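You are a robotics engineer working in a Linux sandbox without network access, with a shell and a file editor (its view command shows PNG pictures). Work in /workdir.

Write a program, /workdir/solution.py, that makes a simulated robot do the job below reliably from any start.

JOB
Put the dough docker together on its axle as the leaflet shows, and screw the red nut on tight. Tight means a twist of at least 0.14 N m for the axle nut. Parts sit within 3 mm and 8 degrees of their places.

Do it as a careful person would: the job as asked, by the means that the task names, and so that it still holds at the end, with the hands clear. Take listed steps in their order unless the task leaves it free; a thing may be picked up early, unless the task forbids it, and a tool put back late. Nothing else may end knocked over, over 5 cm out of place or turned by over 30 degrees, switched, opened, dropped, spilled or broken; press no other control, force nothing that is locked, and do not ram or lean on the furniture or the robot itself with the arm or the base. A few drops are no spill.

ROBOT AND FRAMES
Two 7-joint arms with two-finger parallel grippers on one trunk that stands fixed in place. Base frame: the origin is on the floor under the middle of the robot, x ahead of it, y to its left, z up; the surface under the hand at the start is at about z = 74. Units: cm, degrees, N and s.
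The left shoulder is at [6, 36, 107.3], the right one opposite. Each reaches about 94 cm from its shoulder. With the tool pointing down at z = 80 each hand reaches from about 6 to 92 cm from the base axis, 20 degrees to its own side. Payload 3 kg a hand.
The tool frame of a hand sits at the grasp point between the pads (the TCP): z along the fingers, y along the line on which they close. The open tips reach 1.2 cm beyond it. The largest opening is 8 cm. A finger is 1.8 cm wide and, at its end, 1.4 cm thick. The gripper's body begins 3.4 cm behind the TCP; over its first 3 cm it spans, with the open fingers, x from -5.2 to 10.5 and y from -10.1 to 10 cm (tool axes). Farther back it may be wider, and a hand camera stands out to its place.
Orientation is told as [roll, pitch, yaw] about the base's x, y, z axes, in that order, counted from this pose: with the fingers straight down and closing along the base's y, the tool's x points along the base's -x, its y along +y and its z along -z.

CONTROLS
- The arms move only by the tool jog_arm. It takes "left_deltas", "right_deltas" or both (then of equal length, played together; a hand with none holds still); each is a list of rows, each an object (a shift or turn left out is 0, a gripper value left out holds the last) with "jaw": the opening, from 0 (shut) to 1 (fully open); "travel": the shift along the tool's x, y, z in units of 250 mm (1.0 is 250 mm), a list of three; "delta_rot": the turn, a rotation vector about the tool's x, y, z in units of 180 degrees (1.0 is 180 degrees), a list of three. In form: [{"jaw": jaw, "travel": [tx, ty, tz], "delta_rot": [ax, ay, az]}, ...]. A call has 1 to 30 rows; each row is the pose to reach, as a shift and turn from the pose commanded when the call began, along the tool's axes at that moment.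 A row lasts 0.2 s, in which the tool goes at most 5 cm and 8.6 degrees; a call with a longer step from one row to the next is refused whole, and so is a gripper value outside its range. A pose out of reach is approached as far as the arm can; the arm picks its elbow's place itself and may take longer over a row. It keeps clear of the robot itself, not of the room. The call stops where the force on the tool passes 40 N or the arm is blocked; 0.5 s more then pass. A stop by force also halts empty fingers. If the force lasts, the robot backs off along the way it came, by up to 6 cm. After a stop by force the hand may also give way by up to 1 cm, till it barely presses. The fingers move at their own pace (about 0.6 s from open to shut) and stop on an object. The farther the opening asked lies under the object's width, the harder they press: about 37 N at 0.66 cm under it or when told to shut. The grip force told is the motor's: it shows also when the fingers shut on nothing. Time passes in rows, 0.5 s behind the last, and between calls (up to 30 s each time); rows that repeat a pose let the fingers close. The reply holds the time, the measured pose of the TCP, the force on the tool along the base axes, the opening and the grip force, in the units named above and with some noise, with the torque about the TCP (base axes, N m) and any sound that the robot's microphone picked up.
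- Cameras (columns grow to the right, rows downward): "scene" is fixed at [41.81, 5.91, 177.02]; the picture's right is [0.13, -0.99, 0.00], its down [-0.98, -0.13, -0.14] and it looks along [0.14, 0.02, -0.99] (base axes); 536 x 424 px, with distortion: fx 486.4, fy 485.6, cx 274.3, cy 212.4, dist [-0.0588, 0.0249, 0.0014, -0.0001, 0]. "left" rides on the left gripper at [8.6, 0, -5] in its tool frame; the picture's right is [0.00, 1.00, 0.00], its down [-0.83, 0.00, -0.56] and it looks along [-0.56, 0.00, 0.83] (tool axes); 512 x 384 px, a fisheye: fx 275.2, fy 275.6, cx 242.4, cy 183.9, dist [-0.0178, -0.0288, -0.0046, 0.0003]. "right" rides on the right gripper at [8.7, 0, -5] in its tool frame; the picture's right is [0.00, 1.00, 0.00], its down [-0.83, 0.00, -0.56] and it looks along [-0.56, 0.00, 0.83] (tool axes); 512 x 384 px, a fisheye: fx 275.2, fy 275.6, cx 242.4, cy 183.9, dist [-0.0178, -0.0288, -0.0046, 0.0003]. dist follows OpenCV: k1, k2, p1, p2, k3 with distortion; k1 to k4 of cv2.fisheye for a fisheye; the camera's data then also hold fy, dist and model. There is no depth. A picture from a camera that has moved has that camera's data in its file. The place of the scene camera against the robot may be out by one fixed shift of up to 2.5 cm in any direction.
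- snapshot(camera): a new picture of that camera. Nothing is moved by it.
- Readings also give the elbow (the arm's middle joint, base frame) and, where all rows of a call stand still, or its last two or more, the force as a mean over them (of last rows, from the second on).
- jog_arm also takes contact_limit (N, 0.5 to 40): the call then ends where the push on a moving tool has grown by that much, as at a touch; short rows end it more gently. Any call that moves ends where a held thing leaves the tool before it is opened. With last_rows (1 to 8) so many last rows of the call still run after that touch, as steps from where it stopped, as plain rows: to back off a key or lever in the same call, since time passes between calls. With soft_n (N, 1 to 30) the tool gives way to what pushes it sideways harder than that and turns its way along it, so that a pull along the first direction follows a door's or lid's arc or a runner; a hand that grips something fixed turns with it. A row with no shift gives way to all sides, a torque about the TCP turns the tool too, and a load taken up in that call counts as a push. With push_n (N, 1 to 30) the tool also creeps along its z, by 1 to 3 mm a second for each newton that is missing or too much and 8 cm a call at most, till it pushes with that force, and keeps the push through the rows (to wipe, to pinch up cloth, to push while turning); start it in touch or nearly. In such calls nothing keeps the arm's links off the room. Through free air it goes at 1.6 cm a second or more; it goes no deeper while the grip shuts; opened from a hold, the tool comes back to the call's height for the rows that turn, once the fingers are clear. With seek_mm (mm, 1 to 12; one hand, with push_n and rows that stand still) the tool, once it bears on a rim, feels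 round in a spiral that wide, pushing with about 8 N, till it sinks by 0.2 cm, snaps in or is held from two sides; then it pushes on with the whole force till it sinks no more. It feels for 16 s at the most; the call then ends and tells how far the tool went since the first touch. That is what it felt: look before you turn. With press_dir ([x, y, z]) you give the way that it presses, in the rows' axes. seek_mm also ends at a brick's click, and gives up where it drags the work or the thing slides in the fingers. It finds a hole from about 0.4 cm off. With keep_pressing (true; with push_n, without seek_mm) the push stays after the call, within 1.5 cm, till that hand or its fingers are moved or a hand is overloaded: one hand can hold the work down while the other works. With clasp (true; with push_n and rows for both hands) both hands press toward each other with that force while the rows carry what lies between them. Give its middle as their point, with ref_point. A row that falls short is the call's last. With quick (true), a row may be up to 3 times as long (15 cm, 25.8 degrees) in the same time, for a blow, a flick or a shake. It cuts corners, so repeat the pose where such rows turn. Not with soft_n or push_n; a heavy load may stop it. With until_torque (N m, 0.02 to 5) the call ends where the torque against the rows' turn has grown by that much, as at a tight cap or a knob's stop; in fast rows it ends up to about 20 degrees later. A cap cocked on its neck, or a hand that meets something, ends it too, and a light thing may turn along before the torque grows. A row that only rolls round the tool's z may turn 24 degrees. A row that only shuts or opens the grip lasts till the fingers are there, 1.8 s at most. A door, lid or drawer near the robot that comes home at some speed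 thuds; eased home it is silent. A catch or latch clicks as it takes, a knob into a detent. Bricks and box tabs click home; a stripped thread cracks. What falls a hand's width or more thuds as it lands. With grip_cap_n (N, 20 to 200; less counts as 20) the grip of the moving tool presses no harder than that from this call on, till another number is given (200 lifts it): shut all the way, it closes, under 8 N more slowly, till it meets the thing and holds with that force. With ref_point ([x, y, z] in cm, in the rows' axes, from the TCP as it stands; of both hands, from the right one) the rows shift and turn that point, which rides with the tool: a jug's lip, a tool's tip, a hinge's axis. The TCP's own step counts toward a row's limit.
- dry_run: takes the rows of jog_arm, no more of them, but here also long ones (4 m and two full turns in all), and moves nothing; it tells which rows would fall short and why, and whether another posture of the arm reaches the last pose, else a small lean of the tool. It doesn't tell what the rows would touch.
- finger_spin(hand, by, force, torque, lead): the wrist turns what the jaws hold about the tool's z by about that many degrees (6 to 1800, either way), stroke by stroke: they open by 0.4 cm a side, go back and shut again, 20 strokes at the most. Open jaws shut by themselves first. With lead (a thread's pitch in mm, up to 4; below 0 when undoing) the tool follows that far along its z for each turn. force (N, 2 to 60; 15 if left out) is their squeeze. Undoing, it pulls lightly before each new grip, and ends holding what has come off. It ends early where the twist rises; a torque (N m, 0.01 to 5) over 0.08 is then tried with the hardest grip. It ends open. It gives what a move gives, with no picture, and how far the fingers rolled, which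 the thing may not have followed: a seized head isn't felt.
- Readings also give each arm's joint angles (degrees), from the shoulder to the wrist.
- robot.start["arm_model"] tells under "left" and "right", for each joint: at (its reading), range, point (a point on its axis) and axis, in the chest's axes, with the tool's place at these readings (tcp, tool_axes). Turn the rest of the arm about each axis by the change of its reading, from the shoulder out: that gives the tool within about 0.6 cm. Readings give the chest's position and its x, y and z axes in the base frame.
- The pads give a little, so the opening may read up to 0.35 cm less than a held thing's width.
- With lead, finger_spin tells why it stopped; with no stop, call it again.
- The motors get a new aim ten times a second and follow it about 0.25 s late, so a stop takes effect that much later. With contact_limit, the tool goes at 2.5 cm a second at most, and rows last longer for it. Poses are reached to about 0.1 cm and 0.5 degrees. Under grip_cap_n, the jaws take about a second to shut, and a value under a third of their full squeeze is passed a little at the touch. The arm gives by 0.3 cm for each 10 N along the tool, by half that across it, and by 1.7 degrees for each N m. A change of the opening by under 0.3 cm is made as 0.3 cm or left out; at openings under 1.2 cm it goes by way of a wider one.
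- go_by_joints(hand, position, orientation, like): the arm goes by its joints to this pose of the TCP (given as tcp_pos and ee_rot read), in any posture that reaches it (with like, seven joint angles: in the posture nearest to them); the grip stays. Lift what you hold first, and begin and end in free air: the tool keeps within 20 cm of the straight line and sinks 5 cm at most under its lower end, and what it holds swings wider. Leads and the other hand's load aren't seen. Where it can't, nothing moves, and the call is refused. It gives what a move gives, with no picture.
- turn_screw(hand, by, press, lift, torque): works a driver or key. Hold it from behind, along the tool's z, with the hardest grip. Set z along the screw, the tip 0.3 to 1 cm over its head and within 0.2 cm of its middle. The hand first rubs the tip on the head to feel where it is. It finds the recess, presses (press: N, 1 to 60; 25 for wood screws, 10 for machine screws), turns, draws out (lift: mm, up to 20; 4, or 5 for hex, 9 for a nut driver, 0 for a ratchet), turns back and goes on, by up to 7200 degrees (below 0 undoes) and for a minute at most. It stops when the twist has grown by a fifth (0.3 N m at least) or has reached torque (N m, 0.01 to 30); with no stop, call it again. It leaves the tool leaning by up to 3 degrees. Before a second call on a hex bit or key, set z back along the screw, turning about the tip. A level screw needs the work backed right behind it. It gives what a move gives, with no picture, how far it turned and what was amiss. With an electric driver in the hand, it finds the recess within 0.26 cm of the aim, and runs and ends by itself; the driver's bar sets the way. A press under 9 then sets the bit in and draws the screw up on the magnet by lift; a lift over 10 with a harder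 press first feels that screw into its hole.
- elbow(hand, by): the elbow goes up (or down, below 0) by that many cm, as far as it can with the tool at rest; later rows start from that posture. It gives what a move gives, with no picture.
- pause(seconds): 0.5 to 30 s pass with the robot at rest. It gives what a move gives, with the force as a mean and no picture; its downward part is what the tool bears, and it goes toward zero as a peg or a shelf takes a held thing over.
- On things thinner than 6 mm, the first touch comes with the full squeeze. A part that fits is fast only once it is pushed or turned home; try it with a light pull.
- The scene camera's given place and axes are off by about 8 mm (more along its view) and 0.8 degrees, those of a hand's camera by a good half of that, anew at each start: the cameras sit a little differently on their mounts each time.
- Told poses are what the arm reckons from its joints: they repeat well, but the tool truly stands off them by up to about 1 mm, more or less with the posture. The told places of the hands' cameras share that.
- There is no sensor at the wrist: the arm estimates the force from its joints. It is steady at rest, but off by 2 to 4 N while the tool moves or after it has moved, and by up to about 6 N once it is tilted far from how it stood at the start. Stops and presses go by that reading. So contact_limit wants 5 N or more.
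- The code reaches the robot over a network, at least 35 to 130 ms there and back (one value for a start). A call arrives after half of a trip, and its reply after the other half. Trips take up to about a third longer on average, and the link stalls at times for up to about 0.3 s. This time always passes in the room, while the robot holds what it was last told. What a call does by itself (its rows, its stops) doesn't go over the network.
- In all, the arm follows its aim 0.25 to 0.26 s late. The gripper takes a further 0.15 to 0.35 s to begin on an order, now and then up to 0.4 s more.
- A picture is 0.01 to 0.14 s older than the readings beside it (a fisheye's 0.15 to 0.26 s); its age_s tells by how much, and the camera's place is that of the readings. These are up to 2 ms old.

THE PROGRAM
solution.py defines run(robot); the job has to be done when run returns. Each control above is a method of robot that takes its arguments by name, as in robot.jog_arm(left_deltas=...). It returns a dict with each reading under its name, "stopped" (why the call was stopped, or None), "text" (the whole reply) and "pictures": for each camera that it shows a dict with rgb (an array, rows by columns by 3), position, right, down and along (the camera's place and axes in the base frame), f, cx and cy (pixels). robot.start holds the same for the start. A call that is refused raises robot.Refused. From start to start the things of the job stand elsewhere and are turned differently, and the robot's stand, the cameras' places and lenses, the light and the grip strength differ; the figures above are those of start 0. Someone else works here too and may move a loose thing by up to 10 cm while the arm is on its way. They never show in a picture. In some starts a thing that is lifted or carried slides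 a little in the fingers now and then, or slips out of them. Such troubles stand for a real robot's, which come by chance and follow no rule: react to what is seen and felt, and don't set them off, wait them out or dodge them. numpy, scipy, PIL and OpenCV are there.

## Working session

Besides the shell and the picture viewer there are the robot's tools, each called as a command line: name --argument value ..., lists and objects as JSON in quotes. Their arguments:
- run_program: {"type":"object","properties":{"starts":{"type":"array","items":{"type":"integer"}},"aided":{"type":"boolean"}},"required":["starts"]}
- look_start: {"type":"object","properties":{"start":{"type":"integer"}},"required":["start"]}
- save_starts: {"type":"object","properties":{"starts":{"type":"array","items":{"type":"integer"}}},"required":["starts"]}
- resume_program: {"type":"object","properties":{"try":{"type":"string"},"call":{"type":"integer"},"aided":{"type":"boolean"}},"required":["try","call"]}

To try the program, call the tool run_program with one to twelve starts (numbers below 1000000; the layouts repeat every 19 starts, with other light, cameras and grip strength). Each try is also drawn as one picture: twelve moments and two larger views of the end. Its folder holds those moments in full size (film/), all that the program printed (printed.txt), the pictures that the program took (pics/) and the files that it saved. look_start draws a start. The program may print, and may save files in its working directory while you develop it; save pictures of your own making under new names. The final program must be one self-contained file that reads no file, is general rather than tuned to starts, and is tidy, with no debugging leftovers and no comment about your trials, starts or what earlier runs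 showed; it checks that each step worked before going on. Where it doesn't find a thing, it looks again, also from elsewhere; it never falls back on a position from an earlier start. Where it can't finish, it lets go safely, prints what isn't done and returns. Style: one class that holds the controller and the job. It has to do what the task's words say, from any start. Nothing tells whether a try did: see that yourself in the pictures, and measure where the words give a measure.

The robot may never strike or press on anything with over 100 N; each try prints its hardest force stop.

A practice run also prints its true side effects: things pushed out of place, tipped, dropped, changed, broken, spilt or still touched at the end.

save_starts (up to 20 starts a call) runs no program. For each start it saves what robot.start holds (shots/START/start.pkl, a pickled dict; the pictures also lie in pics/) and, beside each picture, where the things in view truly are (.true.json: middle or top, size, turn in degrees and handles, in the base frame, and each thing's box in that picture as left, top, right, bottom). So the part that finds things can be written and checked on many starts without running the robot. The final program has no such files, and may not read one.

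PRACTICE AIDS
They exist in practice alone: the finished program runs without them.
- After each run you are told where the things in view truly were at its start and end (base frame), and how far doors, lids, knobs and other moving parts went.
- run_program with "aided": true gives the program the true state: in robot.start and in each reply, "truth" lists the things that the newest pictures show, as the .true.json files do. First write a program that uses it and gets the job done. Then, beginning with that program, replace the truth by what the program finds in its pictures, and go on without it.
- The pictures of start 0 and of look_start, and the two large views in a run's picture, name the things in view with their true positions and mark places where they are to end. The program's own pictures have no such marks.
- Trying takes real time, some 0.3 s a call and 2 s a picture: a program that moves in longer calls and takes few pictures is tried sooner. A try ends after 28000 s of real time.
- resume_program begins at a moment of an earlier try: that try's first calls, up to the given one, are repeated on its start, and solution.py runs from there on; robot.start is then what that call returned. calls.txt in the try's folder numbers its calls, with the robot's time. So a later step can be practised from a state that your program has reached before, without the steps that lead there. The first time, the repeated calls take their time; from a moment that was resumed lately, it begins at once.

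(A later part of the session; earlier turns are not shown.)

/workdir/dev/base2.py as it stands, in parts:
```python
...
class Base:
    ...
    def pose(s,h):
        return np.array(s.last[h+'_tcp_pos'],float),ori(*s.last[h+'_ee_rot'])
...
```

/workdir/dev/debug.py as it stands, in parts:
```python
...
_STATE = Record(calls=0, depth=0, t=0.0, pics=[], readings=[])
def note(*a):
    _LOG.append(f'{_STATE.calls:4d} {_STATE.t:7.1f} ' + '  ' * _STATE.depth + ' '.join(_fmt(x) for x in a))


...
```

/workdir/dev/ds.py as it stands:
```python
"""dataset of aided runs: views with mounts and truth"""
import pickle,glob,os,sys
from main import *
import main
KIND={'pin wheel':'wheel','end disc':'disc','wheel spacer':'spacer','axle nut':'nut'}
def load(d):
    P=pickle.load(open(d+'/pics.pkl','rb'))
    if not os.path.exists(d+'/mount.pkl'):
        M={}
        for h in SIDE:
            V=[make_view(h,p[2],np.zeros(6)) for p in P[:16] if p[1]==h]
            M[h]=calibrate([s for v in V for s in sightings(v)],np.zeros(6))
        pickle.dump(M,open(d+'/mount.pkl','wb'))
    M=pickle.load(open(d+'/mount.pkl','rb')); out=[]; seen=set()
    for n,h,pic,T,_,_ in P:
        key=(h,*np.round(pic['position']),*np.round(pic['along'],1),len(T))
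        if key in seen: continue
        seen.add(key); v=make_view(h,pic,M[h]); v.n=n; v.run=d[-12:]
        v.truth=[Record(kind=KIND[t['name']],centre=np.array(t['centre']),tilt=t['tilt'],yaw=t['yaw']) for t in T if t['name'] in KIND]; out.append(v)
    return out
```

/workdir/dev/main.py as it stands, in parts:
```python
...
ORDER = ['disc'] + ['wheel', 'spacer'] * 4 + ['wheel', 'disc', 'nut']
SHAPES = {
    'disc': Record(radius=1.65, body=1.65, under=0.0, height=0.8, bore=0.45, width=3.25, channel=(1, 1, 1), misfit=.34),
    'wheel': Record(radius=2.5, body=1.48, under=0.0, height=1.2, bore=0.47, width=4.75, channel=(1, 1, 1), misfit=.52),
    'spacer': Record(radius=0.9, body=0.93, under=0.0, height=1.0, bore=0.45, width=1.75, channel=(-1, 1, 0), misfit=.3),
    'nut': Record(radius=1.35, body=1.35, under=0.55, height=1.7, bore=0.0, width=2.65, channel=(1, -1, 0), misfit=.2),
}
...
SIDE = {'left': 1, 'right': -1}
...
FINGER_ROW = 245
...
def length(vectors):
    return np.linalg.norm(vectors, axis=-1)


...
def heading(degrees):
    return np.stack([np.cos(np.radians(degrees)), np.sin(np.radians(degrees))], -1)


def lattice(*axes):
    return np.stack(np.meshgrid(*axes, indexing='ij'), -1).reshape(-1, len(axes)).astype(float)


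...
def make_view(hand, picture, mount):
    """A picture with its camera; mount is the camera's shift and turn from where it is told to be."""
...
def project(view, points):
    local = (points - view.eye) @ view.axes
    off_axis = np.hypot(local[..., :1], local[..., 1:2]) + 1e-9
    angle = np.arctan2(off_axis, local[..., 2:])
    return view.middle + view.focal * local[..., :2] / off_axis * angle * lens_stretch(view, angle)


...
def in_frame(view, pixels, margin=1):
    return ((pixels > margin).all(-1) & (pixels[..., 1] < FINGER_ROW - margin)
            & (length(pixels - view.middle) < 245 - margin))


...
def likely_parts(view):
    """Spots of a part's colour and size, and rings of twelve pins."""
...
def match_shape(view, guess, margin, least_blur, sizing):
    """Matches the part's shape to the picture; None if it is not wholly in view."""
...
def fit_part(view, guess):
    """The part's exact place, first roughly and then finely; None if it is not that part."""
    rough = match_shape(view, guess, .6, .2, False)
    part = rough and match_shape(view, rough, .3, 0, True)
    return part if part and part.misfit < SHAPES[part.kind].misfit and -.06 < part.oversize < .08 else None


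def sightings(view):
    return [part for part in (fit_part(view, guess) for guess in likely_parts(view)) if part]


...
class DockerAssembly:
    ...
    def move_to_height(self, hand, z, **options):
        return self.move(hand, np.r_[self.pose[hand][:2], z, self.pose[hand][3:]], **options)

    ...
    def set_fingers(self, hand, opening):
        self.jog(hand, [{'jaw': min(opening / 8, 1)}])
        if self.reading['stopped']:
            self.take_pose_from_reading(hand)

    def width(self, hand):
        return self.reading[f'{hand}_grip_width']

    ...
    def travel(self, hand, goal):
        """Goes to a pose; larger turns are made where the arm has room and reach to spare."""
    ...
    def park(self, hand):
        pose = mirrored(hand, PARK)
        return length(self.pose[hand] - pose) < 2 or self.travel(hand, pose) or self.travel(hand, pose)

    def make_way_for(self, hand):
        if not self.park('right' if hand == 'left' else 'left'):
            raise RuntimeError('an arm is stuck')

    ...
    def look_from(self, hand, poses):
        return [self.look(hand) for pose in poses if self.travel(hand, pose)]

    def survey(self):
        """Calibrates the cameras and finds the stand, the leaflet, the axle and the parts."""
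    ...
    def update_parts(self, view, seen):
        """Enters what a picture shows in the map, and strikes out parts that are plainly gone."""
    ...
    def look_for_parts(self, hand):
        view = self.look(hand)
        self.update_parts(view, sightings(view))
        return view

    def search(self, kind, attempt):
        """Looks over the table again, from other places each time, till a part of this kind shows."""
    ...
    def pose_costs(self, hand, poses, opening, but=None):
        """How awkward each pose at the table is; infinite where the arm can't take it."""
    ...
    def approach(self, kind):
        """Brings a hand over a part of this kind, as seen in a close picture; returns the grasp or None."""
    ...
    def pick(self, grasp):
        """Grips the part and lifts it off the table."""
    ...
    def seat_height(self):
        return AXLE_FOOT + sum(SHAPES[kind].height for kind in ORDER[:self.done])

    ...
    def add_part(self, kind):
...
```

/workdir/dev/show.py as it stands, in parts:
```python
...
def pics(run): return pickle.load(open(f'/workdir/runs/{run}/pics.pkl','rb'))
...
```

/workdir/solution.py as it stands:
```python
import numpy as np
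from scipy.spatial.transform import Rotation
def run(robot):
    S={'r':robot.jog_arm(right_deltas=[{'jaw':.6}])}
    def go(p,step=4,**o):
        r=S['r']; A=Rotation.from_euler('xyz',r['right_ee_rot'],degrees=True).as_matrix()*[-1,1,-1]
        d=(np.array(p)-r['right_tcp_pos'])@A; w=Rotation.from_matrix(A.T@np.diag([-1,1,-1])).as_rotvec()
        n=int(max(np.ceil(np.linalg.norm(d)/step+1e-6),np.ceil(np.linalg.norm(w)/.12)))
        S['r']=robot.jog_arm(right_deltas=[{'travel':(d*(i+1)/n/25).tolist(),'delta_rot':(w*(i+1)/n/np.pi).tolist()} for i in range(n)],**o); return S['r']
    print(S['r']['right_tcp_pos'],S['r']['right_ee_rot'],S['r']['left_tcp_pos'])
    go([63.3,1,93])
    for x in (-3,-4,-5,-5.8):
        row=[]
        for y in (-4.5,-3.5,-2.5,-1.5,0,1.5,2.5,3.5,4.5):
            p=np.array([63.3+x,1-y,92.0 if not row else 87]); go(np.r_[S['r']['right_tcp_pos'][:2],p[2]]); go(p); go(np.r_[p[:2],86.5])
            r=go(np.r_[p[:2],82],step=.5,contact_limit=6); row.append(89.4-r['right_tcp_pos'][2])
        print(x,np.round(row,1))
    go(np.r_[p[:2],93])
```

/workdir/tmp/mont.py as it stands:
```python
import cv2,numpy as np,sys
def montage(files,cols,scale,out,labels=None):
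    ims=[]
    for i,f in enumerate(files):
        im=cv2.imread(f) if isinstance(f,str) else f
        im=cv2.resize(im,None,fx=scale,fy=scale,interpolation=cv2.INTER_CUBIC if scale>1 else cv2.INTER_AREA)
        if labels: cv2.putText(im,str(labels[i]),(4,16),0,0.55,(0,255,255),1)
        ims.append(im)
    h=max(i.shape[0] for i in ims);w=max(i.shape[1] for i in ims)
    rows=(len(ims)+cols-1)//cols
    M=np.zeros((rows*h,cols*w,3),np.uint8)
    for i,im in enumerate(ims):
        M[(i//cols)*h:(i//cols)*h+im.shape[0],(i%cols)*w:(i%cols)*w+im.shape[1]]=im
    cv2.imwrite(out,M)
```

resume_program --try "runs/021_start96" --call 108

```text
start 96: the program ran to its end; ended at 318 s after 147 calls; force stops 0; side effects: none; picture: runs/022_start96/film.png
truly, at the start (base frame, cm): end disc middle [43.6, -0.9, 74.4], turned -177.0 degrees; pin wheel middle [60.7, 32.3, 74.6], turned -173.0 degrees; wheel spacer middle [71.6, -17.0, 74.5], turned 122.0 degrees; pin wheel middle [65.8, 9.7, 74.6], turned 141.0 degrees; wheel spacer middle [68.9, -2.0, 74.5], turned 13.0 degrees; pin wheel middle [46.6, 14.2, 74.6], turned 87.0 degrees; wheel spacer middle [76.4, -9.2, 74.5], turned 68.0 degrees; pin wheel middle [50.7, -8.6, 74.6], turned -10.0 degrees; wheel spacer middle [57.1, -25.3, 74.5], turned -80.0 degrees; pin wheel middle [75.9, 7.1, 74.6], turned 2.0 degrees; end disc middle [63.8, 20.2, 74.4], turned 74.0 degrees; axle nut middle [54.5, 9.6, 74.9], turned -41.0 degrees; docker frame middle [63.3, -6.3, 82.8], turned -90.0 degrees; stone spring middle [55.3, -36.5, 74.8], turned -90.0 degrees; crank washer middle [62.3, -36.5, 74.2], turned -90.0 degrees; bed stone middle [55.3, -43.5, 74.8], turned -90.0 degrees
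truly, at the end (base frame, cm): end disc middle [43.6, -0.9, 74.4], turned -177.0 degrees; pin wheel middle [60.7, 32.3, 74.6], turned -173.0 degrees; wheel spacer middle [71.6, -17.0, 74.5], turned 122.0 degrees; pin wheel middle [65.8, 9.7, 74.6], turned 141.0 degrees; wheel spacer middle [68.9, -2.0, 74.5], turned 13.0 degrees; pin wheel middle [46.6, 14.2, 74.6], turned 87.0 degrees; wheel spacer middle [76.4, -9.2, 74.5], turned 68.0 degrees; pin wheel middle [50.7, -8.6, 74.6], turned -10.0 degrees; wheel spacer middle [57.1, -25.3, 74.5], turned -80.0 degrees; pin wheel middle [75.9, 7.1, 74.6], turned 2.0 degrees; end disc middle [63.8, 20.2, 74.4], turned 74.0 degrees; axle nut middle [54.5, 9.6, 74.9], turned -41.0 degrees; docker frame middle [63.3, -6.3, 82.8], turned -90.0 degrees; dough docker leaflet middle [90.2, -2.3, 87.3], turned -90.0 degrees; stone spring middle [55.3, -36.5, 74.8], turned -90.0 degrees; crank washer middle [62.3, -36.5, 74.2], turned -90.0 degrees
[63.29, 0.96, 93.42] [0.0, 0.0, 0.2] [52.87, 35.07, 112.0]
-3 [7.4 7.4 7.4 4.5 4.5 4.5 7.4 7.4 7.3]
-4 [7.5 7.4 7.4 4.5 4.5 4.5 7.4 7.5 7.4]
-5 [7.4 7.4 7.4 4.6 4.5 4.5 7.4 7.3 7.4]
-5.8 [7.5 7.4 7.4 7.4 7.4 7.4 7.4 7.4 7.4]
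```

```bash
cd /workdir && cat > dev/slips.py <<'E'
import pickle,glob,sys,numpy as np
N=('pin wheel','end disc','wheel spacer','axle nut')
for d in sorted(sum([glob.glob(f'/workdir/runs/{r}_start*') for r in sys.argv[1:]],[])):
    R=pickle.load(open(d+'/readings.pkl','rb'))
    for i,(n,name,h,kw,r) in enumerate(R):
        if 'left the tool' in (r.get('stopped') or '') :
            j=i
            while R[j-1][4].get(f'{h}_grip_force',0)>10: j-=1
            known=[(t['name'],*np.round(t['centre'])) for *_,q in R[:i] for t in q.get('truth') or [] if t['name'] in N and t['centre'][2]<77]
            new=None
            for *_,q in R[i:]:
                c=[t for t in q.get('truth') or [] if t['name'] in N and t['centre'][2]<86 and not any(k[0]==t['name'] and np.linalg.norm(np.array(k[1:])-t['centre'])<1.2 for k in known)]
                if c: new=[(t['name'],t['centre'],t['tilt']) for t in c]; break
            print(d[-12:],n,h,'grip at',R[j][4][f'{h}_tcp_pos'],'w',R[j][4][f'{h}_grip_width'],'dt %.1f'%(r['time']-R[j][4]['time']),'at',r[f'{h}_tcp_pos'],new)
E
python dev/slips.py 019 021
```

```text
019_start106 191 left grip at [76.17, 34.48, 75.26] w 4.73 dt 2.4 at [76.18, 34.44, 95.32] [('end disc', [68.3, 6.1, 77.0], 0), ('pin wheel', [72.2, 23.2, 75.0], 160), ('wheel spacer', [68.3, 6.0, 79.1], 0), ('pin wheel', [68.3, 6.0, 78.0], 0)]
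019_start110 124 left grip at [58.29, 32.45, 75.39] w 4.7 dt 2.3 at [58.29, 32.43, 95.48] [('pin wheel', [57.7, 30.5, 76.2], 142), ('end disc', [63.3, 11.0, 77.0], 0)]
021_start100 227 right grip at [64.79, -17.47, 86.14] w 0.0 dt 0.0 at [64.79, -17.47, 86.14] [('end disc', [73.3, 1.0, 77.0], 0), ('pin wheel', [73.3, 1.0, 78.0], 0)]
021_start100 277 left grip at [56.13, 12.25, 75.48] w 4.71 dt 8.3 at [73.25, 1.07, 93.59] [('end disc', [73.3, 0.9, 77.0], 0), ('pin wheel', [73.3, 0.9, 78.0], 0), ('wheel spacer', [73.3, 0.9, 79.1], 0)]
021_start100 311 left grip at [75.31, 27.08, 75.46] w 4.71 dt 7.3 at [73.35, 0.99, 93.49] [('end disc', [73.3, 1.1, 77.0], 0), ('pin wheel', [73.3, 1.0, 78.0], 0), ('wheel spacer', [73.3, 1.0, 79.1], 0)]
021_start106 540 left grip at [72.3, 17.85, 75.38] w 3.24 dt 6.3 at [67.77, 12.84, 93.89] [('end disc', [68.3, 6.0, 77.0], 0), ('pin wheel', [68.3, 6.0, 80.2], 0), ('wheel spacer', [68.3, 6.0, 79.1], 0), ('pin wheel', [68.3, 6.0, 82.3], 0), ('wheel spacer', [68.3, 6.0, 81.2], 0), ('pin wheel', [68.3, 6.0, 78.0], 0), ('wheel spacer', [68.3, 6.0, 85.6], 0), ('pin wheel', [68.3, 6.0, 84.5], 0), ('wheel spacer', [68.3, 6.0, 83.4], 0), ('end disc', [67.8, 13.1, 74.5], 3)]
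021_start109 485 right grip at [81.85, -7.86, 88.27] w 0.0 dt 0.0 at [81.85, -7.86, 88.27] [('end disc', [68.3, 6.0, 77.0], 0), ('pin wheel', [68.3, 6.0, 84.5], 0), ('wheel spacer', [68.2, 6.0, 85.6], 0), ('pin wheel', [68.3, 6.0, 82.3], 0), ('wheel spacer', [68.3, 6.0, 83.4], 0), ('pin wheel', [68.3, 6.0, 78.0], 0), ('wheel spacer', [68.3, 6.0, 81.2], 0), ('pin wheel', [68.3, 6.0, 80.2], 0), ('wheel spacer', [68.3, 6.0, 79.1], 0)]
021_start111 408 left grip at [61.82, 9.32, 75.49] w 4.73 dt 4.9 at [62.66, 5.19, 94.01] [('pin wheel', [63.3, 1.0, 78.0], 0), ('wheel spacer', [63.3, 1.0, 83.4], 0), ('pin wheel', [40.1, 12.2, 74.9], 165), ('pin wheel', [63.3, 1.0, 80.2], 0), ('wheel spacer', [63.3, 1.0, 79.1], 0), ('wheel spacer', [63.3, 1.0, 81.2], 0), ('pin wheel', [63.3, 1.0, 82.3], 0), ('end disc', [63.3, 1.0, 77.0], 0)]
021_start111 437 right grip at [70.67, -16.09, 75.58] w 4.73 dt 10.7 at [71.22, -23.05, 88.04] [('pin wheel', [63.3, 1.0, 78.0], 0), ('wheel spacer', [63.3, 1.0, 83.4], 0), ('pin wheel', [63.3, 1.0, 80.2], 0), ('wheel spacer', [63.3, 1.0, 79.1], 0), ('pin wheel', [84.7, -30.9, 74.7], 0), ('wheel spacer', [63.3, 1.0, 81.2], 0), ('pin wheel', [63.3, 1.0, 82.3], 0), ('end disc', [63.3, 1.0, 77.0], 0)]
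```

```bash
cd /workdir && cat > dev/ed.py <<'E'
class Edit:
    def __init__(s,f='/workdir/dev/main.py'): s.f=f; s.s=open(f).read()
    def rep(s,a,b,n=1):
        assert s.s.count(a)==n,(s.s.count(a),a); s.s=s.s.replace(a,b)
    def between(s,a,b,new):
        assert s.s.count(a)==1,(s.s.count(a),a); i=s.s.index(a); j=s.s.index(b,i); s.s=s.s[:i]+new+s.s[j:]
    def save(s): open(s.f,'w').write(s.s)
E
python - <<'E'
import sys; sys.path.insert(0,'dev')
from ed import Edit
e=Edit()
e.rep("lattice([-3, -4.2, -5.4], [-1.2, 0, 1.2], [-4.5, -7])","lattice([-3, -4.1, -5.2], [-2, -1, 0, 1, 2], [-4.5, -7])")
e.rep('''            legs = [(np.r_[midway, start[2:]], start[2]), (np.r_[midway, goal[2:]], min(start[2], goal[2])),
''','''            legs = [(np.r_[midway, start[2:4], 0], start[2]), (np.r_[midway, goal[2:4], 0], min(start[2], goal[2])),
''')
e.rep('''    used = near & in_frame(view, pixels)
''','''    between_fingers = (abs(pixels - [view.middle[0], FINGER_ROW]) < [38, 70]).all(-1)
    used = near & (in_frame(view, pixels) | between_fingers)
''')
e.rep('''def sightings(view):
    return [part for part in (fit_part(view, guess) for guess in likely_parts(view)) if part]
''','''def sightings(view, expected=()):
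    """The parts that a picture shows; it is searched all over, and closely where parts are expected."""
    seen = []
    for guess in likely_parts(view) + list(expected):
        if not any(length(part.foot - guess.foot) < 1 for part in seen):
            seen += filter(None, [fit_part(view, guess)])
    return seen
''')
e.rep("self.update_parts(view, sightings(view))","self.update_parts(view, sightings(view, self.parts))")
e.rep('''        self.move_to_height(hand, z, step=.8, contact_limit=limit)
        return''','''        if self.pose[hand][2] < z + 2 or self.move_to_height(hand, z + 2, step=.8, contact_limit=limit):
            self.move_to_height(hand, z, step=.2, contact_limit=limit)
        return''')
e.rep("return abs(self.width(hand) - SHAPES[kind].width) < .35","return .8 * SHAPES[kind].width < self.width(hand) < SHAPES[kind].width + .35")
e.save()
E
cat > dev/x3.py <<'E'


# ======== drop experiment ========
import random
class Dropper(DockerAssembly):
    rows_left = None
    def jog(self, hand, rows, **o):
        if self.rows_left is not None:
            for row in rows:
                self.rows_left -= 1
                if self.rows_left <= 0: row['jaw'] = 1
            self.rows_left -= 3
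        return super().jog(hand, rows, **o)
    def truth(self):
        self.robot.pause(seconds=2)
        return [t for t in self.robot.snapshot(camera='scene')['truth'] if t['name'] in ('pin wheel', 'end disc', 'wheel spacer', 'axle nut')]
    def run(self):
        random.seed(str(self.robot.start['left_tcp_pos']))
        self.survey()
        for kind in ORDER[:random.choice([1, 2, 4])]:
            self.add_part(kind); self.stack.top = self.seat_height() + SHAPES[kind].height; self.done += 1
        for kind in ['spacer', 'wheel', 'nut', 'spacer', 'wheel', 'disc', 'spacer', 'wheel', 'spacer', 'wheel', 'spacer']:
            grasp = self.approach(kind)
            if not grasp or not self.pick(grasp): continue
            hand = grasp.hand; self.rows_left = random.randint(1, 28)
            self.travel(hand, np.r_[self.stack.middle, 93.4, 0, 0]); self.rows_left = None
            self.set_fingers(hand, 8); self.robot.pause(seconds=2)
            self.look_for_parts(hand); note('DROP', kind)
        self.parts = []
        note('DATA'); self.search('none', 0)
        for h in SIDE: self.park(h)
        odd = {}
        for *_, r in _STATE.readings[-120:]:
            for t in r.get('truth') or []:
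                if t['name'] in ('pin wheel', 'end disc', 'wheel spacer', 'axle nut') and length(np.array(t['centre'][:2]) - self.stack.middle) > .5: odd[t['name'], *np.round(t['centre'])] = t
        for t in odd.values():
            if min(t['tilt'], 180 - t['tilt'] + 99 * (t['name'] == 'axle nut')) > 4 or t['centre'][2] > 75.1:
                print(t['name'], t['centre'], t['tilt'], 'axle', self.stack.middle.round(1))
                xy = np.array(t['centre'][:2]); hand = 'left' if xy[1] > 0 else 'right'; self.make_way_for(hand)
                poses = np.array([np.r_[xy - 5 * heading(SIDE[hand] * yaw), 93.4, SIDE[hand] * yaw, 0] for yaw in (30, -60, -150)])
                note('ROUND', t['name'], t['centre']); self.look_from(hand, poses[np.isfinite(self.pose_costs(hand, poses, 8))])
        print('parts seen', len(odd), 'on axle', self.done)
DockerAssembly = Dropper
E
cat dev/main.py dev/debug.py dev/x3.py > solution.py; python -c "import solution"
```

```text
(no output)
```

run_program --starts '[114,115,116,117,118,119,120,121]' --aided true

```text
start 114: the program ran to its end; ended at 867 s after 670 calls; force stops 0; side effects: none; picture: runs/023_start114/film.png
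truly, at the start (base frame, cm): end disc middle [69.5, 10.7, 74.4], turned -173.0 degrees; pin wheel middle [51.6, -20.1, 74.6], turned -120.0 degrees; wheel spacer middle [56.2, 12.1, 74.5], turned 8.0 degrees; pin wheel middle [49.7, 29.7, 74.6], turned -41.0 degrees; wheel spacer middle [57.5, 8.5, 74.5], turned 13.0 degrees; pin wheel middle [49.8, 11.4, 74.6], turned 67.0 degrees; wheel spacer middle [54.3, -7.0, 74.5], turned -157.0 degrees; pin wheel middle [61.1, 17.9, 74.6], turned 85.0 degrees; wheel spacer middle [74.3, -6.7, 74.5], turned -58.0 degrees; pin wheel middle [73.1, 2.0, 74.6], turned 48.0 degrees; end disc middle [72.9, 30.1, 74.4], turned -106.0 degrees; axle nut middle [53.2, -11.2, 74.9], turned -172.0 degrees; docker frame middle [63.3, -6.3, 82.8], turned -90.0 degrees; stone spring middle [55.3, -36.5, 74.8], turned -90.0 degrees; crank washer middle [62.3, -36.5, 74.2], turned -90.0 degrees; crank nut middle [70.3, -36.0, 74.9], turned -90.0 degrees
truly, at the end (base frame, cm): end disc middle [69.5, 10.7, 74.4], turned -173.0 degrees; pin wheel middle [48.1, -6.5, 74.6], turned 26.0 degrees; wheel spacer middle [61.1, 5.9, 74.9], turned 19.0 degrees; pin wheel middle [49.7, 29.7, 74.6], turned -41.0 degrees; wheel spacer middle [45.0, 15.4, 74.5], turned 121.0 degrees; pin wheel middle [56.5, 6.2, 74.6], turned 78.0 degrees; wheel spacer middle [63.1, 1.1, 89.2], turned -166.0 degrees; pin wheel middle [60.0, 8.7, 74.7], turned 51.0 degrees; wheel spacer middle [80.3, 0.1, 74.5], turned -158.0 degrees; pin wheel middle [67.2, 7.3, 74.6], turned -29.0 degrees; end disc middle [63.3, 1.0, 77.0], turned -99.0 degrees; axle nut middle [58.0, -4.7, 74.9], turned 159.0 degrees; docker frame middle [63.3, -6.3, 82.8], turned -90.0 degrees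; dough docker leaflet middle [91.7, -5.4, 87.3], turned -93.0 degrees; stone spring middle [55.3, -36.5, 74.8], turned -90.0 degrees; stone casing middle [63.8, -43.5, 76.6], turned -90.0 degrees
pin wheel [60.0, 8.7, 74.7] 5 axle [63.2  1.1]
wheel spacer [57.5, 12.6, 82.5] 0 axle [63.2  1.1]
wheel spacer [57.5, 12.6, 86.9] 0 axle [63.2  1.1]
wheel spacer [60.4, 6.8, 87.0] 0 axle [63.2  1.1]
wheel spacer [60.4, 6.8, 92.9] 0 axle [63.2  1.1]
wheel spacer [61.1, 5.9, 74.9] 90 axle [63.2  1.1]
parts seen 15 on axle 1

start 115: the program ran to its end; ended at 890 s after 684 calls; force stops 0; side effects: none; picture: runs/023_start115/film.png
truly, at the start (base frame, cm): end disc middle [43.6, -0.9, 74.4], turned -177.0 degrees; pin wheel middle [60.7, 32.3, 74.6], turned -173.0 degrees; wheel spacer middle [71.6, -17.0, 74.5], turned 122.0 degrees; pin wheel middle [65.8, 9.7, 74.6], turned 141.0 degrees; wheel spacer middle [68.9, -2.0, 74.5], turned 13.0 degrees; pin wheel middle [46.6, 14.2, 74.6], turned 87.0 degrees; wheel spacer middle [76.4, -9.2, 74.5], turned 68.0 degrees; pin wheel middle [50.7, -8.6, 74.6], turned -10.0 degrees; wheel spacer middle [57.1, -25.3, 74.5], turned -80.0 degrees; pin wheel middle [75.9, 7.1, 74.6], turned 2.0 degrees; end disc middle [63.8, 20.2, 74.4], turned 74.0 degrees; axle nut middle [54.5, 9.6, 74.9], turned -41.0 degrees; docker frame middle [63.3, -6.3, 82.8], turned -90.0 degrees; stone spring middle [55.3, -36.5, 74.8], turned -90.0 degrees; crank washer middle [62.3, -36.5, 74.2], turned -90.0 degrees; crank nut middle [70.3, -36.0, 74.9], turned -90.0 degrees
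truly, at the end (base frame, cm): end disc middle [63.3, 1.0, 77.0], turned 132.0 degrees; pin wheel middle [61.3, 7.8, 74.6], turned -146.0 degrees; wheel spacer middle [62.8, -18.1, 74.5], turned 127.0 degrees; pin wheel middle [66.0, 10.2, 74.6], turned 140.0 degrees; wheel spacer middle [68.9, -2.0, 74.5], turned 13.0 degrees; pin wheel middle [46.6, 14.2, 74.6], turned 87.0 degrees; wheel spacer middle [70.0, -4.9, 74.5], turned 78.0 degrees; pin wheel middle [57.1, -3.9, 74.6], turned -33.0 degrees; wheel spacer middle [63.3, 0.9, 77.9], turned -101.0 degrees; pin wheel middle [65.5, 6.9, 75.0], turned 78.0 degrees; end disc middle [62.5, 12.4, 74.4], turned 88.0 degrees; axle nut middle [53.7, 8.4, 74.8], turned 107.0 degrees; docker frame middle [63.3, -6.4, 82.8], turned -90.0 degrees; dough docker leaflet middle [90.2, -2.3, 87.3], turned -90.0 degrees; stone spring middle [55.3, -36.5, 74.8], turned -90.0 degrees; stone casing middle [63.8, -43.5, 76.6], turned -90.0 degrees
pin wheel [65.5, 6.9, 75.0] 21 axle [63.3  0.9]
axle nut [53.7, 8.4, 74.8] 180 axle [63.3  0.9]
wheel spacer [77.1, 10.9, 82.5] 0 axle [63.3  0.9]
wheel spacer [77.1, 10.9, 91.5] 0 axle [63.3  0.9]
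wheel spacer [65.8, 8.0, 91.5] 0 axle [63.3  0.9]
wheel spacer [65.8, 8.0, 93.9] 0 axle [63.3  0.9]
parts seen 15 on axle 1

start 116: the program ran to its end; ended at 1199 s after 892 calls; force stops 0; side effects: none; picture: runs/023_start116/film.png
truly, at the start (base frame, cm): end disc middle [54.0, 2.4, 74.4], turned -73.0 degrees; pin wheel middle [42.5, 18.9, 74.6], turned -43.0 degrees; wheel spacer middle [52.8, -24.9, 74.5], turned -173.0 degrees; pin wheel middle [49.3, -8.6, 74.6], turned -133.0 degrees; wheel spacer middle [59.4, -2.6, 74.5], turned 132.0 degrees; pin wheel middle [77.8, 2.0, 74.6], turned -173.0 degrees; wheel spacer middle [55.6, -20.6, 74.5], turned -127.0 degrees; pin wheel middle [71.7, 37.5, 74.6], turned 47.0 degrees; wheel spacer middle [84.7, -14.2, 74.5], turned -47.0 degrees; pin wheel middle [68.4, 17.3, 74.6], turned 14.0 degrees; end disc middle [84.2, 13.6, 74.4], turned 128.0 degrees; axle nut middle [56.8, -11.1, 74.9], turned -178.0 degrees; stone spring middle [60.3, -31.5, 74.8], turned -90.0 degrees; docker frame middle [68.3, -1.4, 82.8], turned -90.0 degrees; stone casing middle [68.8, -38.5, 76.6], turned -90.0 degrees; bed stone middle [60.3, -38.5, 74.8], turned -90.0 degrees
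truly, at the end (base frame, cm): end disc middle [68.3, 6.0, 77.0], turned -123.0 degrees; pin wheel middle [55.2, 12.5, 74.6], turned -38.0 degrees; pin wheel middle [68.4, 6.0, 78.0], turned -77.0 degrees; wheel spacer middle [62.3, 1.1, 74.5], turned -67.0 degrees; pin wheel middle [57.3, 9.0, 74.6], turned 175.0 degrees; wheel spacer middle [58.4, 4.4, 74.9], turned -132.0 degrees; pin wheel middle [68.3, 6.0, 80.2], turned 44.0 degrees; wheel spacer middle [41.9, -9.2, 74.9], turned -124.0 degrees; pin wheel middle [67.5, 14.0, 74.6], turned 91.0 degrees; end disc middle [64.6, 12.5, 74.9], turned 150.0 degrees; axle nut middle [62.5, -2.6, 74.9], turned 177.0 degrees; docker frame middle [68.3, -1.4, 82.8], turned -90.0 degrees; dough docker leaflet middle [98.7, 2.0, 87.3], turned -90.0 degrees; stone spring middle [60.3, -31.5, 74.8], turned -90.0 degrees; bed stone middle [60.3, -38.5, 74.8], turned -90.0 degrees; stone casing middle [68.8, -38.5, 76.6], turned -90.0 degrees
wheel spacer [41.9, -9.2, 74.9] 90 axle [68.1  6. ]
end disc [64.6, 12.5, 74.9] 19 axle [68.1  6. ]
wheel spacer [60.0, -3.2, 82.4] 0 axle [68.1  6. ]
wheel spacer [60.0, -3.2, 87.0] 0 axle [68.1  6. ]
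wheel spacer [62.7, 2.2, 86.9] 0 axle [68.1  6. ]
wheel spacer [62.6, 2.2, 93.9] 0 axle [68.1  6. ]
wheel spacer [58.4, 4.4, 74.9] 90 axle [68.1  6. ]
parts seen 13 on axle 4

start 117: the program ran to its end; ended at 1082 s after 781 calls; force stops 0; side effects: none; picture: runs/023_start117/film.png
truly, at the start (base frame, cm): end disc middle [43.2, -20.8, 74.4], turned -57.0 degrees; pin wheel middle [49.9, -4.2, 74.6], turned -146.0 degrees; wheel spacer middle [53.9, -24.1, 74.5], turned -134.0 degrees; pin wheel middle [76.7, 0.8, 74.6], turned 164.0 degrees; wheel spacer middle [68.9, -17.8, 74.5], turned 135.0 degrees; pin wheel middle [64.6, 23.7, 74.6], turned 52.0 degrees; wheel spacer middle [55.1, 12.6, 74.5], turned -52.0 degrees; pin wheel middle [54.5, 21.1, 74.6], turned 13.0 degrees; wheel spacer middle [71.4, -23.0, 74.5], turned 13.0 degrees; pin wheel middle [71.7, 14.5, 74.6], turned -155.0 degrees; end disc middle [79.4, 19.1, 74.4], turned -156.0 degrees; axle nut middle [53.5, 5.6, 74.9], turned 173.0 degrees; docker frame middle [63.3, -6.4, 82.8], turned -90.0 degrees; stone spring middle [55.3, -36.5, 74.8], turned -90.0 degrees; crank washer middle [62.3, -36.5, 74.2], turned -90.0 degrees; crank nut middle [70.3, -36.0, 74.9], turned -90.0 degrees
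truly, at the end (base frame, cm): end disc middle [53.3, -9.4, 74.9], turned -56.0 degrees; pin wheel middle [56.7, -1.6, 74.6], turned -171.0 degrees; wheel spacer middle [52.7, -11.5, 74.5], turned 102.0 degrees; pin wheel middle [76.7, 0.8, 74.6], turned 164.0 degrees; wheel spacer middle [68.9, -17.8, 74.5], turned 135.0 degrees; pin wheel middle [63.3, 1.0, 78.0], turned 81.0 degrees; wheel spacer middle [73.7, 25.5, 74.9], turned 15.0 degrees; pin wheel middle [63.9, 8.0, 74.6], turned -45.0 degrees; wheel spacer middle [77.3, -8.6, 74.5], turned -6.0 degrees; pin wheel middle [71.8, 14.5, 74.6], turned -155.0 degrees; end disc middle [63.3, 1.0, 77.0], turned -134.0 degrees; axle nut middle [54.7, 3.2, 74.8], turned -49.0 degrees; docker frame middle [63.3, -6.3, 82.8], turned -90.0 degrees; dough docker leaflet middle [93.7, -3.0, 87.3], turned -90.0 degrees; crank nut middle [70.3, -36.0, 74.9], turned -90.0 degrees; crank washer middle [62.3, -36.5, 74.2], turned -90.0 degrees
end disc [53.3, -9.4, 74.9] 21 axle [63.3  1.1]
wheel spacer [73.7, 25.5, 74.9] 90 axle [63.3  1.1]
axle nut [54.7, 3.2, 74.8] 180 axle [63.3  1.1]
wheel spacer [71.1, -10.2, 82.5] 180 axle [63.3  1.1]
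wheel spacer [71.1, -10.2, 88.5] 180 axle [63.3  1.1]
wheel spacer [64.6, -5.9, 88.5] 180 axle [63.3  1.1]
wheel spacer [64.6, -5.9, 92.9] 180 axle [63.3  1.1]
parts seen 15 on axle 2

start 118: the program ran to its end; ended at 1024 s after 774 calls; force stops 0; side effects: none; picture: runs/023_start118/film.png
truly, at the start (base frame, cm): end disc middle [53.6, 2.0, 74.4], turned -28.0 degrees; pin wheel middle [51.7, -5.4, 74.6], turned 164.0 degrees; wheel spacer middle [73.8, -12.3, 74.5], turned -132.0 degrees; pin wheel middle [73.9, 3.0, 74.6], turned 45.0 degrees; wheel spacer middle [55.0, -29.8, 74.5], turned -91.0 degrees; pin wheel middle [60.7, 11.2, 74.6], turned -47.0 degrees; wheel spacer middle [41.6, -14.9, 74.5], turned 164.0 degrees; pin wheel middle [47.0, 7.6, 74.6], turned -9.0 degrees; wheel spacer middle [80.1, 5.7, 74.5], turned 171.0 degrees; pin wheel middle [80.5, 25.2, 74.6], turned -159.0 degrees; end disc middle [58.2, 22.1, 74.4], turned 134.0 degrees; axle nut middle [48.0, -29.0, 74.9], turned -49.0 degrees; stone spring middle [55.3, -36.5, 74.8], turned -90.0 degrees; docker frame middle [63.3, -6.3, 82.8], turned -90.0 degrees; crank washer middle [62.3, -36.5, 74.2], turned -90.0 degrees; stone casing middle [63.8, -43.5, 76.6], turned -90.0 degrees
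truly, at the end (base frame, cm): end disc middle [63.3, 1.0, 79.0], turned 26.0 degrees; pin wheel middle [51.7, -5.4, 74.6], turned 164.0 degrees; wheel spacer middle [74.6, -1.1, 74.5], turned 92.0 degrees; pin wheel middle [73.9, 3.2, 74.6], turned 42.0 degrees; wheel spacer middle [48.7, -10.8, 74.9], turned 163.0 degrees; pin wheel middle [63.3, 1.0, 78.0], turned -15.0 degrees; wheel spacer middle [58.7, -4.3, 74.5], turned -80.0 degrees; pin wheel middle [55.4, 4.2, 74.6], turned -38.0 degrees; wheel spacer middle [64.8, 6.4, 74.5], turned -172.0 degrees; pin wheel middle [66.1, 8.6, 74.8], turned -108.0 degrees; end disc middle [63.3, 1.0, 77.0], turned 155.0 degrees; axle nut middle [48.0, -29.0, 74.9], turned -49.0 degrees; docker frame middle [63.3, -6.4, 82.8], turned -90.0 degrees; dough docker leaflet middle [93.6, -8.1, 87.3], turned -90.0 degrees; crank nut middle [70.3, -36.0, 74.9], turned -90.0 degrees; crank washer middle [62.3, -36.5, 74.2], turned -90.0 degrees
wheel spacer [48.7, -10.8, 74.9] 90 axle [63.3  1. ]
pin wheel [68.3, 14.1, 91.6] 1 axle [63.3  1. ]
pin wheel [65.5, 7.8, 91.6] 1 axle [63.3  1. ]
pin wheel [65.5, 7.7, 93.1] 1 axle [63.3  1. ]
pin wheel [66.1, 8.6, 74.8] 11 axle [63.3  1. ]
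wheel spacer [54.2, -9.7, 82.5] 180 axle [63.3  1. ]
wheel spacer [54.2, -9.8, 93.0] 180 axle [63.3  1. ]
wheel spacer [58.8, -4.4, 93.0] 180 axle [63.3  1. ]
parts seen 17 on axle 2

start 119: the program ran to its end; ended at 1197 s after 861 calls; force stops 0; side effects: none; picture: runs/023_start119/film.png
truly, at the start (base frame, cm): end disc middle [64.7, 10.7, 74.4], turned -119.0 degrees; pin wheel middle [56.1, 12.4, 74.6], turned 84.0 degrees; wheel spacer middle [74.2, -29.1, 74.5], turned -83.0 degrees; pin wheel middle [69.8, 29.8, 74.6], turned 168.0 degrees; wheel spacer middle [64.8, -17.5, 74.5], turned 48.0 degrees; pin wheel middle [85.9, -1.0, 74.6], turned 65.0 degrees; wheel spacer middle [53.1, -12.3, 74.5], turned 4.0 degrees; pin wheel middle [85.2, 22.0, 74.6], turned 122.0 degrees; wheel spacer middle [66.8, -12.9, 74.5], turned 124.0 degrees; pin wheel middle [85.6, -9.4, 74.6], turned 77.0 degrees; end disc middle [61.9, -5.2, 74.4], turned -143.0 degrees; axle nut middle [73.0, 12.5, 74.9], turned 122.0 degrees; docker frame middle [73.3, -6.3, 82.8], turned -90.0 degrees; stone spring middle [65.3, -36.5, 74.8], turned -90.0 degrees
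truly, at the end (base frame, cm): end disc middle [73.3, 1.1, 77.0], turned -171.0 degrees; pin wheel middle [73.3, 1.1, 80.2], turned 100.0 degrees; wheel spacer middle [56.7, 0.7, 74.9], turned -35.0 degrees; pin wheel middle [73.3, 1.0, 78.0], turned -155.0 degrees; pin wheel middle [85.9, -1.0, 74.6], turned 65.0 degrees; wheel spacer middle [92.7, 8.8, 75.0], turned -112.0 degrees; pin wheel middle [66.7, 10.0, 76.3], turned 104.0 degrees; wheel spacer middle [66.9, -12.3, 74.5], turned 121.0 degrees; pin wheel middle [65.3, -7.0, 74.6], turned -51.0 degrees; end disc middle [67.2, 1.3, 74.4], turned -113.0 degrees; axle nut middle [66.7, 9.7, 74.9], turned 163.0 degrees; docker frame middle [73.3, -6.3, 82.8], turned -90.0 degrees; stone spring middle [65.3, -36.5, 74.8], turned -90.0 degrees; bed stone middle [65.3, -43.5, 74.8], turned -90.0 degrees; stone casing middle [73.8, -43.5, 76.6], turned -90.0 degrees; crank washer middle [72.3, -36.5, 74.2], turned -90.0 degrees
wheel spacer [92.7, 8.8, 75.0] 130 axle [73.2  1.1]
pin wheel [66.7, 10.0, 76.3] 0 axle [73.2  1.1]
wheel spacer [55.0, -2.0, 82.5] 180 axle [73.2  1.1]
wheel spacer [62.0, 0.8, 82.6] 180 axle [73.2  1.1]
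wheel spacer [62.1, 0.9, 82.5] 180 axle [73.2  1.1]
wheel spacer [62.0, 1.0, 94.0] 180 axle [73.2  1.1]
wheel spacer [56.7, 0.7, 74.9] 90 axle [73.2  1.1]
parts seen 13 on axle 4

start 120: the program ran to its end; ended at 989 s after 732 calls; force stops 0; side effects: none; picture: runs/023_start120/film.png
truly, at the start (base frame, cm): end disc middle [53.5, 0.3, 74.4], turned 87.0 degrees; pin wheel middle [66.6, 14.8, 74.6], turned -22.0 degrees; wheel spacer middle [42.1, -2.7, 74.5], turned 123.0 degrees; pin wheel middle [57.6, 9.4, 74.6], turned -105.0 degrees; wheel spacer middle [47.9, -0.4, 74.5], turned -89.0 degrees; pin wheel middle [46.8, 18.9, 74.6], turned -109.0 degrees; wheel spacer middle [54.3, -14.3, 74.5], turned 96.0 degrees; pin wheel middle [75.4, -6.4, 74.6], turned -113.0 degrees; wheel spacer middle [69.8, 5.7, 74.5], turned 147.0 degrees; pin wheel middle [71.4, 28.4, 74.6], turned -2.0 degrees; end disc middle [74.3, 10.8, 74.4], turned 111.0 degrees; axle nut middle [70.4, -15.9, 74.9], turned 17.0 degrees; docker frame middle [63.3, -6.4, 82.8], turned -90.0 degrees; stone spring middle [55.3, -36.5, 74.8], turned -90.0 degrees; crank washer middle [62.3, -36.5, 74.2], turned -90.0 degrees; crank nut middle [70.3, -36.0, 74.9], turned -90.0 degrees
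truly, at the end (base frame, cm): end disc middle [53.5, 0.3, 74.4], turned 87.0 degrees; pin wheel middle [48.2, 2.2, 74.6], turned -25.0 degrees; wheel spacer middle [52.6, -0.8, 75.3], turned 117.0 degrees; pin wheel middle [63.3, 1.1, 80.2], turned -75.0 degrees; wheel spacer middle [54.5, -0.2, 75.3], turned -72.0 degrees; pin wheel middle [63.3, 1.0, 81.4], turned -48.0 degrees; wheel spacer middle [63.3, 1.0, 82.5], turned 123.0 degrees; pin wheel middle [80.3, -14.8, 74.6], turned 73.0 degrees; pin wheel middle [63.3, 1.1, 78.0], turned 15.0 degrees; end disc middle [63.3, 1.1, 77.0], turned 144.0 degrees; axle nut middle [74.1, -7.6, 75.0], turned -73.0 degrees; docker frame middle [63.3, -6.3, 82.8], turned -90.0 degrees; dough docker leaflet middle [93.2, -3.8, 87.3], turned -89.0 degrees; stone spring middle [55.3, -36.5, 74.8], turned -90.0 degrees; stone casing middle [63.8, -43.5, 76.6], turned -90.0 degrees; bed stone middle [55.3, -43.5, 74.8], turned -90.0 degrees
wheel spacer [52.6, -0.8, 75.3] 0 axle [63.2  1. ]
wheel spacer [54.5, -0.2, 75.3] 180 axle [63.2  1. ]
pin wheel [75.5, -6.4, 93.1] 0 axle [63.2  1. ]
axle nut [74.1, -7.6, 75.0] 35 axle [63.2  1. ]
pin wheel [65.2, 9.0, 82.6] 0 axle [63.2  1. ]
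pin wheel [65.1, 8.9, 93.1] 0 axle [63.2  1. ]
pin wheel [60.0, 2.0, 93.0] 1 axle [63.2  1. ]
parts seen 11 on axle 4

start 121: the program ran to its end; ended at 1048 s after 791 calls; force stops 0; side effects: none; picture: runs/023_start121/film.png
truly, at the start (base frame, cm): end disc middle [49.8, 6.3, 74.4], turned -19.0 degrees; pin wheel middle [62.4, -17.3, 74.6], turned -101.0 degrees; wheel spacer middle [78.3, 9.7, 74.5], turned 144.0 degrees; pin wheel middle [91.3, 24.4, 74.6], turned -13.0 degrees; wheel spacer middle [50.3, -3.0, 74.5], turned -58.0 degrees; pin wheel middle [68.1, 24.2, 74.6], turned -147.0 degrees; wheel spacer middle [72.7, 8.0, 74.5], turned -162.0 degrees; pin wheel middle [69.3, 14.5, 74.6], turned -154.0 degrees; wheel spacer middle [76.0, -12.0, 74.5], turned 86.0 degrees; pin wheel middle [76.5, 0.2, 74.6], turned -138.0 degrees; end disc middle [51.6, 16.7, 74.4], turned -163.0 degrees; axle nut middle [74.2, -17.9, 74.9], turned -88.0 degrees; docker frame middle [63.3, -1.3, 82.8], turned -90.0 degrees; stone spring middle [55.3, -31.5, 74.8], turned -90.0 degrees; crank washer middle [62.3, -31.5, 74.2], turned -90.0 degrees; stone casing middle [63.8, -38.5, 76.6], turned -90.0 degrees
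truly, at the end (base frame, cm): end disc middle [49.5, 6.1, 74.4], turned -19.0 degrees; pin wheel middle [63.3, 6.0, 81.4], turned 73.0 degrees; wheel spacer middle [78.9, 10.0, 74.5], turned 13.0 degrees; pin wheel middle [91.3, 24.4, 74.6], turned -13.0 degrees; wheel spacer middle [52.9, -3.7, 74.9], turned -103.0 degrees; pin wheel middle [63.3, 6.0, 78.0], turned -130.0 degrees; wheel spacer middle [80.8, 10.6, 74.5], turned -129.0 degrees; pin wheel middle [63.3, 6.0, 80.2], turned -70.0 degrees; pin wheel middle [67.8, 12.7, 74.6], turned 112.0 degrees; end disc middle [63.3, 6.0, 77.0], turned -136.0 degrees; axle nut middle [57.9, 51.9, 74.8], turned 99.0 degrees; docker frame middle [63.3, -1.4, 82.8], turned -90.0 degrees; dough docker leaflet middle [92.0, -4.0, 87.3], turned -88.0 degrees; stone casing middle [63.8, -38.5, 76.6], turned -90.0 degrees; stone spring middle [55.3, -31.5, 74.8], turned -90.0 degrees; bed stone middle [55.3, -38.5, 74.8], turned -90.0 degrees
wheel spacer [52.9, -3.7, 74.9] 90 axle [63.3  6.1]
pin wheel [77.9, 6.8, 82.6] 180 axle [63.3  6.1]
axle nut [57.9, 51.9, 74.8] 180 axle [63.3  6.1]
pin wheel [77.9, 6.8, 93.1] 180 axle [63.3  6.1]
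pin wheel [66.3, 8.3, 93.0] 170 axle [63.3  6.1]
pin wheel [75.6, 15.7, 82.5] 1 axle [63.3  6.1]
pin wheel [75.6, 15.7, 93.1] 1 axle [63.3  6.1]
pin wheel [67.2, 11.7, 93.0] 1 axle [63.3  6.1]
parts seen 16 on axle 4
```

```bash
cd /workdir/dev && export OMP_NUM_THREADS=1 OPENBLAS_NUM_THREADS=1 && cat > t22.py <<'E'
"""askew parts in run 023: cache views per askew part"""
from ds import *
import re
from multiprocessing import Pool
def job(d):
    cv2.setNumThreads(1)
    log=open(d+'/log.txt').read(); n0=int([l for l in log.split('\n') if l.endswith('DATA')][0].split()[0])
    m=re.search(r"mount \{'left': array\(\[(.*?)\]\), 'right'",log)
    P=pickle.load(open(d+'/pics.pkl','rb'))
    if not os.path.exists(d+'/mount.pkl'): load(d)
    M=pickle.load(open(d+'/mount.pkl','rb')); V=[]
    for n,h,pic,T,_,_ in P:
        if n<n0: continue
        v=make_view(h,pic,M[h]); v.n=n; v.run=d[-3:]
        v.truth=[Record(kind=KIND[t['name']],centre=np.array(t['centre']),tilt=t['tilt'],yaw=t['yaw']) for t in T if t['name'] in KIND]; V.append(v)
    return V
if __name__=='__main__':
    R=Pool(2).map(job,sorted(glob.glob('../runs/023_*'))); pickle.dump(R,open('../tmp/askew.pkl','wb'))
E
python t22.py; cat > t23.py <<'E'
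from ds import *
import sys; sys.path.insert(0,'../tmp')
from mont import montage
R=pickle.load(open('../tmp/askew.pkl','rb'))
def odd(t): return t.centre[2]<76.6 and (min(t.tilt,180-t.tilt+99*(t.kind=='nut'))>4 or t.centre[2]>75.1)
def groups():
    for V in R:
        G={}
        for v in V:
            for t in v.truth:
                if odd(t) and in_frame(v,project(v,t.centre),20): G.setdefault((t.kind,*np.round(t.centre,1)),[t,[]])[1].append(v)
        yield from G.values()
if __name__=='__main__':
    ims=[];labs=[]
    for t,V in groups():
        V=sorted(V,key=lambda v:length(v.eye-t.centre)); s=''
        for v in V[:6]:
            L=[g for g in likely_parts(v) if g.kind==t.kind and length(g.foot[:2]-t.centre[:2])<1.5]
            if L:
                r=match_shape(v,L[0],.6,.2,False); r=r and match_shape(v,r,.3,0,True)
                s+=f' {length(L[0].foot[:2]-t.centre[:2]):.1f}'+(f'/{r.misfit:.2f}/{r.oversize:+.2f}'+'*'*bool(fit_part(v,L[0])) if r else '')
            else: s+=' -'
        print(V[0].run,t.kind,t.centre,t.tilt,len(V),s)
        for v in V[:2]:
            c=project(v,t.centre); r=int(4*275/length(t.centre-v.eye))
            ims.append(cv2.resize(cv2.getRectSubPix(v.rgb[...,::-1].copy(),(2*r,2*r),tuple(c)),(150,150),interpolation=cv2.INTER_CUBIC)); labs.append(f'{v.run} {t.tilt}')
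    montage(ims,8,1,'../tmp/a.png',labs)
E
python t23.py
```

```text
114 spacer [61.1  5.9 74.9] 90 27  0.1/0.42/-0.18 0.1/0.38/-0.27 0.1/0.36/-0.30 0.1/0.35/-0.28 0.1/0.41/-0.23 0.1/0.39/-0.22
114 wheel [60.   8.7 74.7] 5 27  0.1/0.47/-0.02* 0.1/0.43/-0.00* 0.2/0.40/+0.00* 0.1/0.42/+0.00* 0.1/0.43/+0.02* 0.1/0.44/+0.01*
115 wheel [65.5  6.9 75. ] 21 22  0.1/0.45/+0.03* 0.1/0.46/+0.03* - - 0.1/0.53/+0.02 0.1/0.52/-0.00
115 nut [53.7  8.4 74.8] 180 19  0.1/0.18/-0.02* 0.1/0.18/-0.01* 0.1/0.18/-0.02* 0.2/0.23/+0.00 0.2/0.24/-0.01 0.2/0.25/-0.01
116 spacer [58.4  4.4 74.9] 90 28  0.0/0.52/-0.12 0.0/0.49/-0.08 0.0/0.43/-0.14 0.0/0.45/-0.12 0.2/0.42/-0.07 0.2/0.41/-0.08
116 disc [64.6 12.5 74.9] 19 23  0.1/0.49/-0.00 0.4/0.67/+0.14 0.4/0.60/+0.18 0.4/0.58/+0.17 0.2/0.54/-0.00 0.2/0.54/-0.01
116 spacer [41.9 -9.2 74.9] 90 13  0.3/0.26/+0.01* 0.3/0.25/+0.01* 0.2/0.35/-0.02 0.3/0.25/+0.02* 0.2/0.33/-0.28 0.2/0.34/-0.30
117 disc [53.3 -9.4 74.9] 21 19  0.2/0.32/+0.01* 0.2/0.31/+0.01* 0.2/0.45/+0.10 0.2/0.46/+0.00 0.2/0.46/+0.01 0.2/0.42/-0.02
117 spacer [73.7 25.5 74.9] 90 11  0.1/0.32/-0.23 0.1/0.37/-0.04 0.1/0.33/-0.27 0.1/0.34/-0.23 0.1/0.35/-0.06 0.3/0.29/-0.20
117 nut [54.7  3.2 74.8] 180 20  0.1/0.19/-0.02* 0.1/0.19/-0.00* 0.1/0.22/-0.01 0.1/0.24/-0.01 0.1/0.24/-0.01 0.1/0.21/-0.02
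118 wheel [66.1  8.6 74.8] 11 28  0.1/0.46/-0.02* 0.2/0.49/+0.04* 0.2/0.47/+0.04* 0.2/0.51/+0.05* 0.2/0.50/+0.05* 0.1/0.49/-0.05*
118 spacer [ 48.7 -10.8  74.9] 90 21  0.2/0.41/-0.11 0.2/0.43/-0.20 0.2/0.44/-0.18 0.2/0.28/+0.01* 0.2/0.28/+0.01* 0.2/0.40/-0.05
119 wheel [66.7 10.  76.3] 0 21  0.4/0.25/+0.09 0.7/0.31/+0.09 0.7/0.29/+0.08 0.6/0.31/+0.09 0.8/0.29/+0.08* 0.9/0.32/+0.08
119 spacer [56.7  0.7 74.9] 90 23  0.1/0.44/-0.19 0.3/0.29/-0.03* 0.1/0.29/-0.03* 0.3/0.30/-0.03* 0.1/0.38/-0.11 0.1/0.38/-0.10
119 spacer [92.7  8.8 75. ] 130 7  0.2/0.15/-0.02* 0.2/0.38/+0.05 0.2/0.39/+0.05 0.2/0.39/+0.06 0.1/0.19/-0.06* -
120 nut [74.1 -7.6 75. ] 35 19  0.4/0.21/+0.01 0.4/0.24/+0.00 0.5/0.16/+0.08* 0.3/0.25/-0.00 0.4/0.25/+0.00 0.4/0.15/-0.00*
120 spacer [52.6 -0.8 75.3] 0 20  0.2/0.39/+0.04 0.4/0.39/+0.04 0.3/0.37/+0.04 0.4/0.48/+0.03 0.4/0.38/+0.05 0.3/0.37/+0.04
120 spacer [54.5 -0.2 75.3] 180 23  0.1/0.37/+0.08 0.1/0.36/+0.08 0.4/0.45/+0.03 0.5/0.37/+0.05 0.4/0.38/+0.05 0.4/0.50/+0.01
121 spacer [52.9 -3.7 74.9] 90 16  0.3/0.32/-0.24 0.1/0.27/-0.03* 0.1/0.33/-0.05 0.1/0.32/-0.26 0.1/0.33/-0.24 0.3/0.29/-0.36
121 nut [57.9 51.9 74.8] 180 1  0.1/0.17/-0.03*
```

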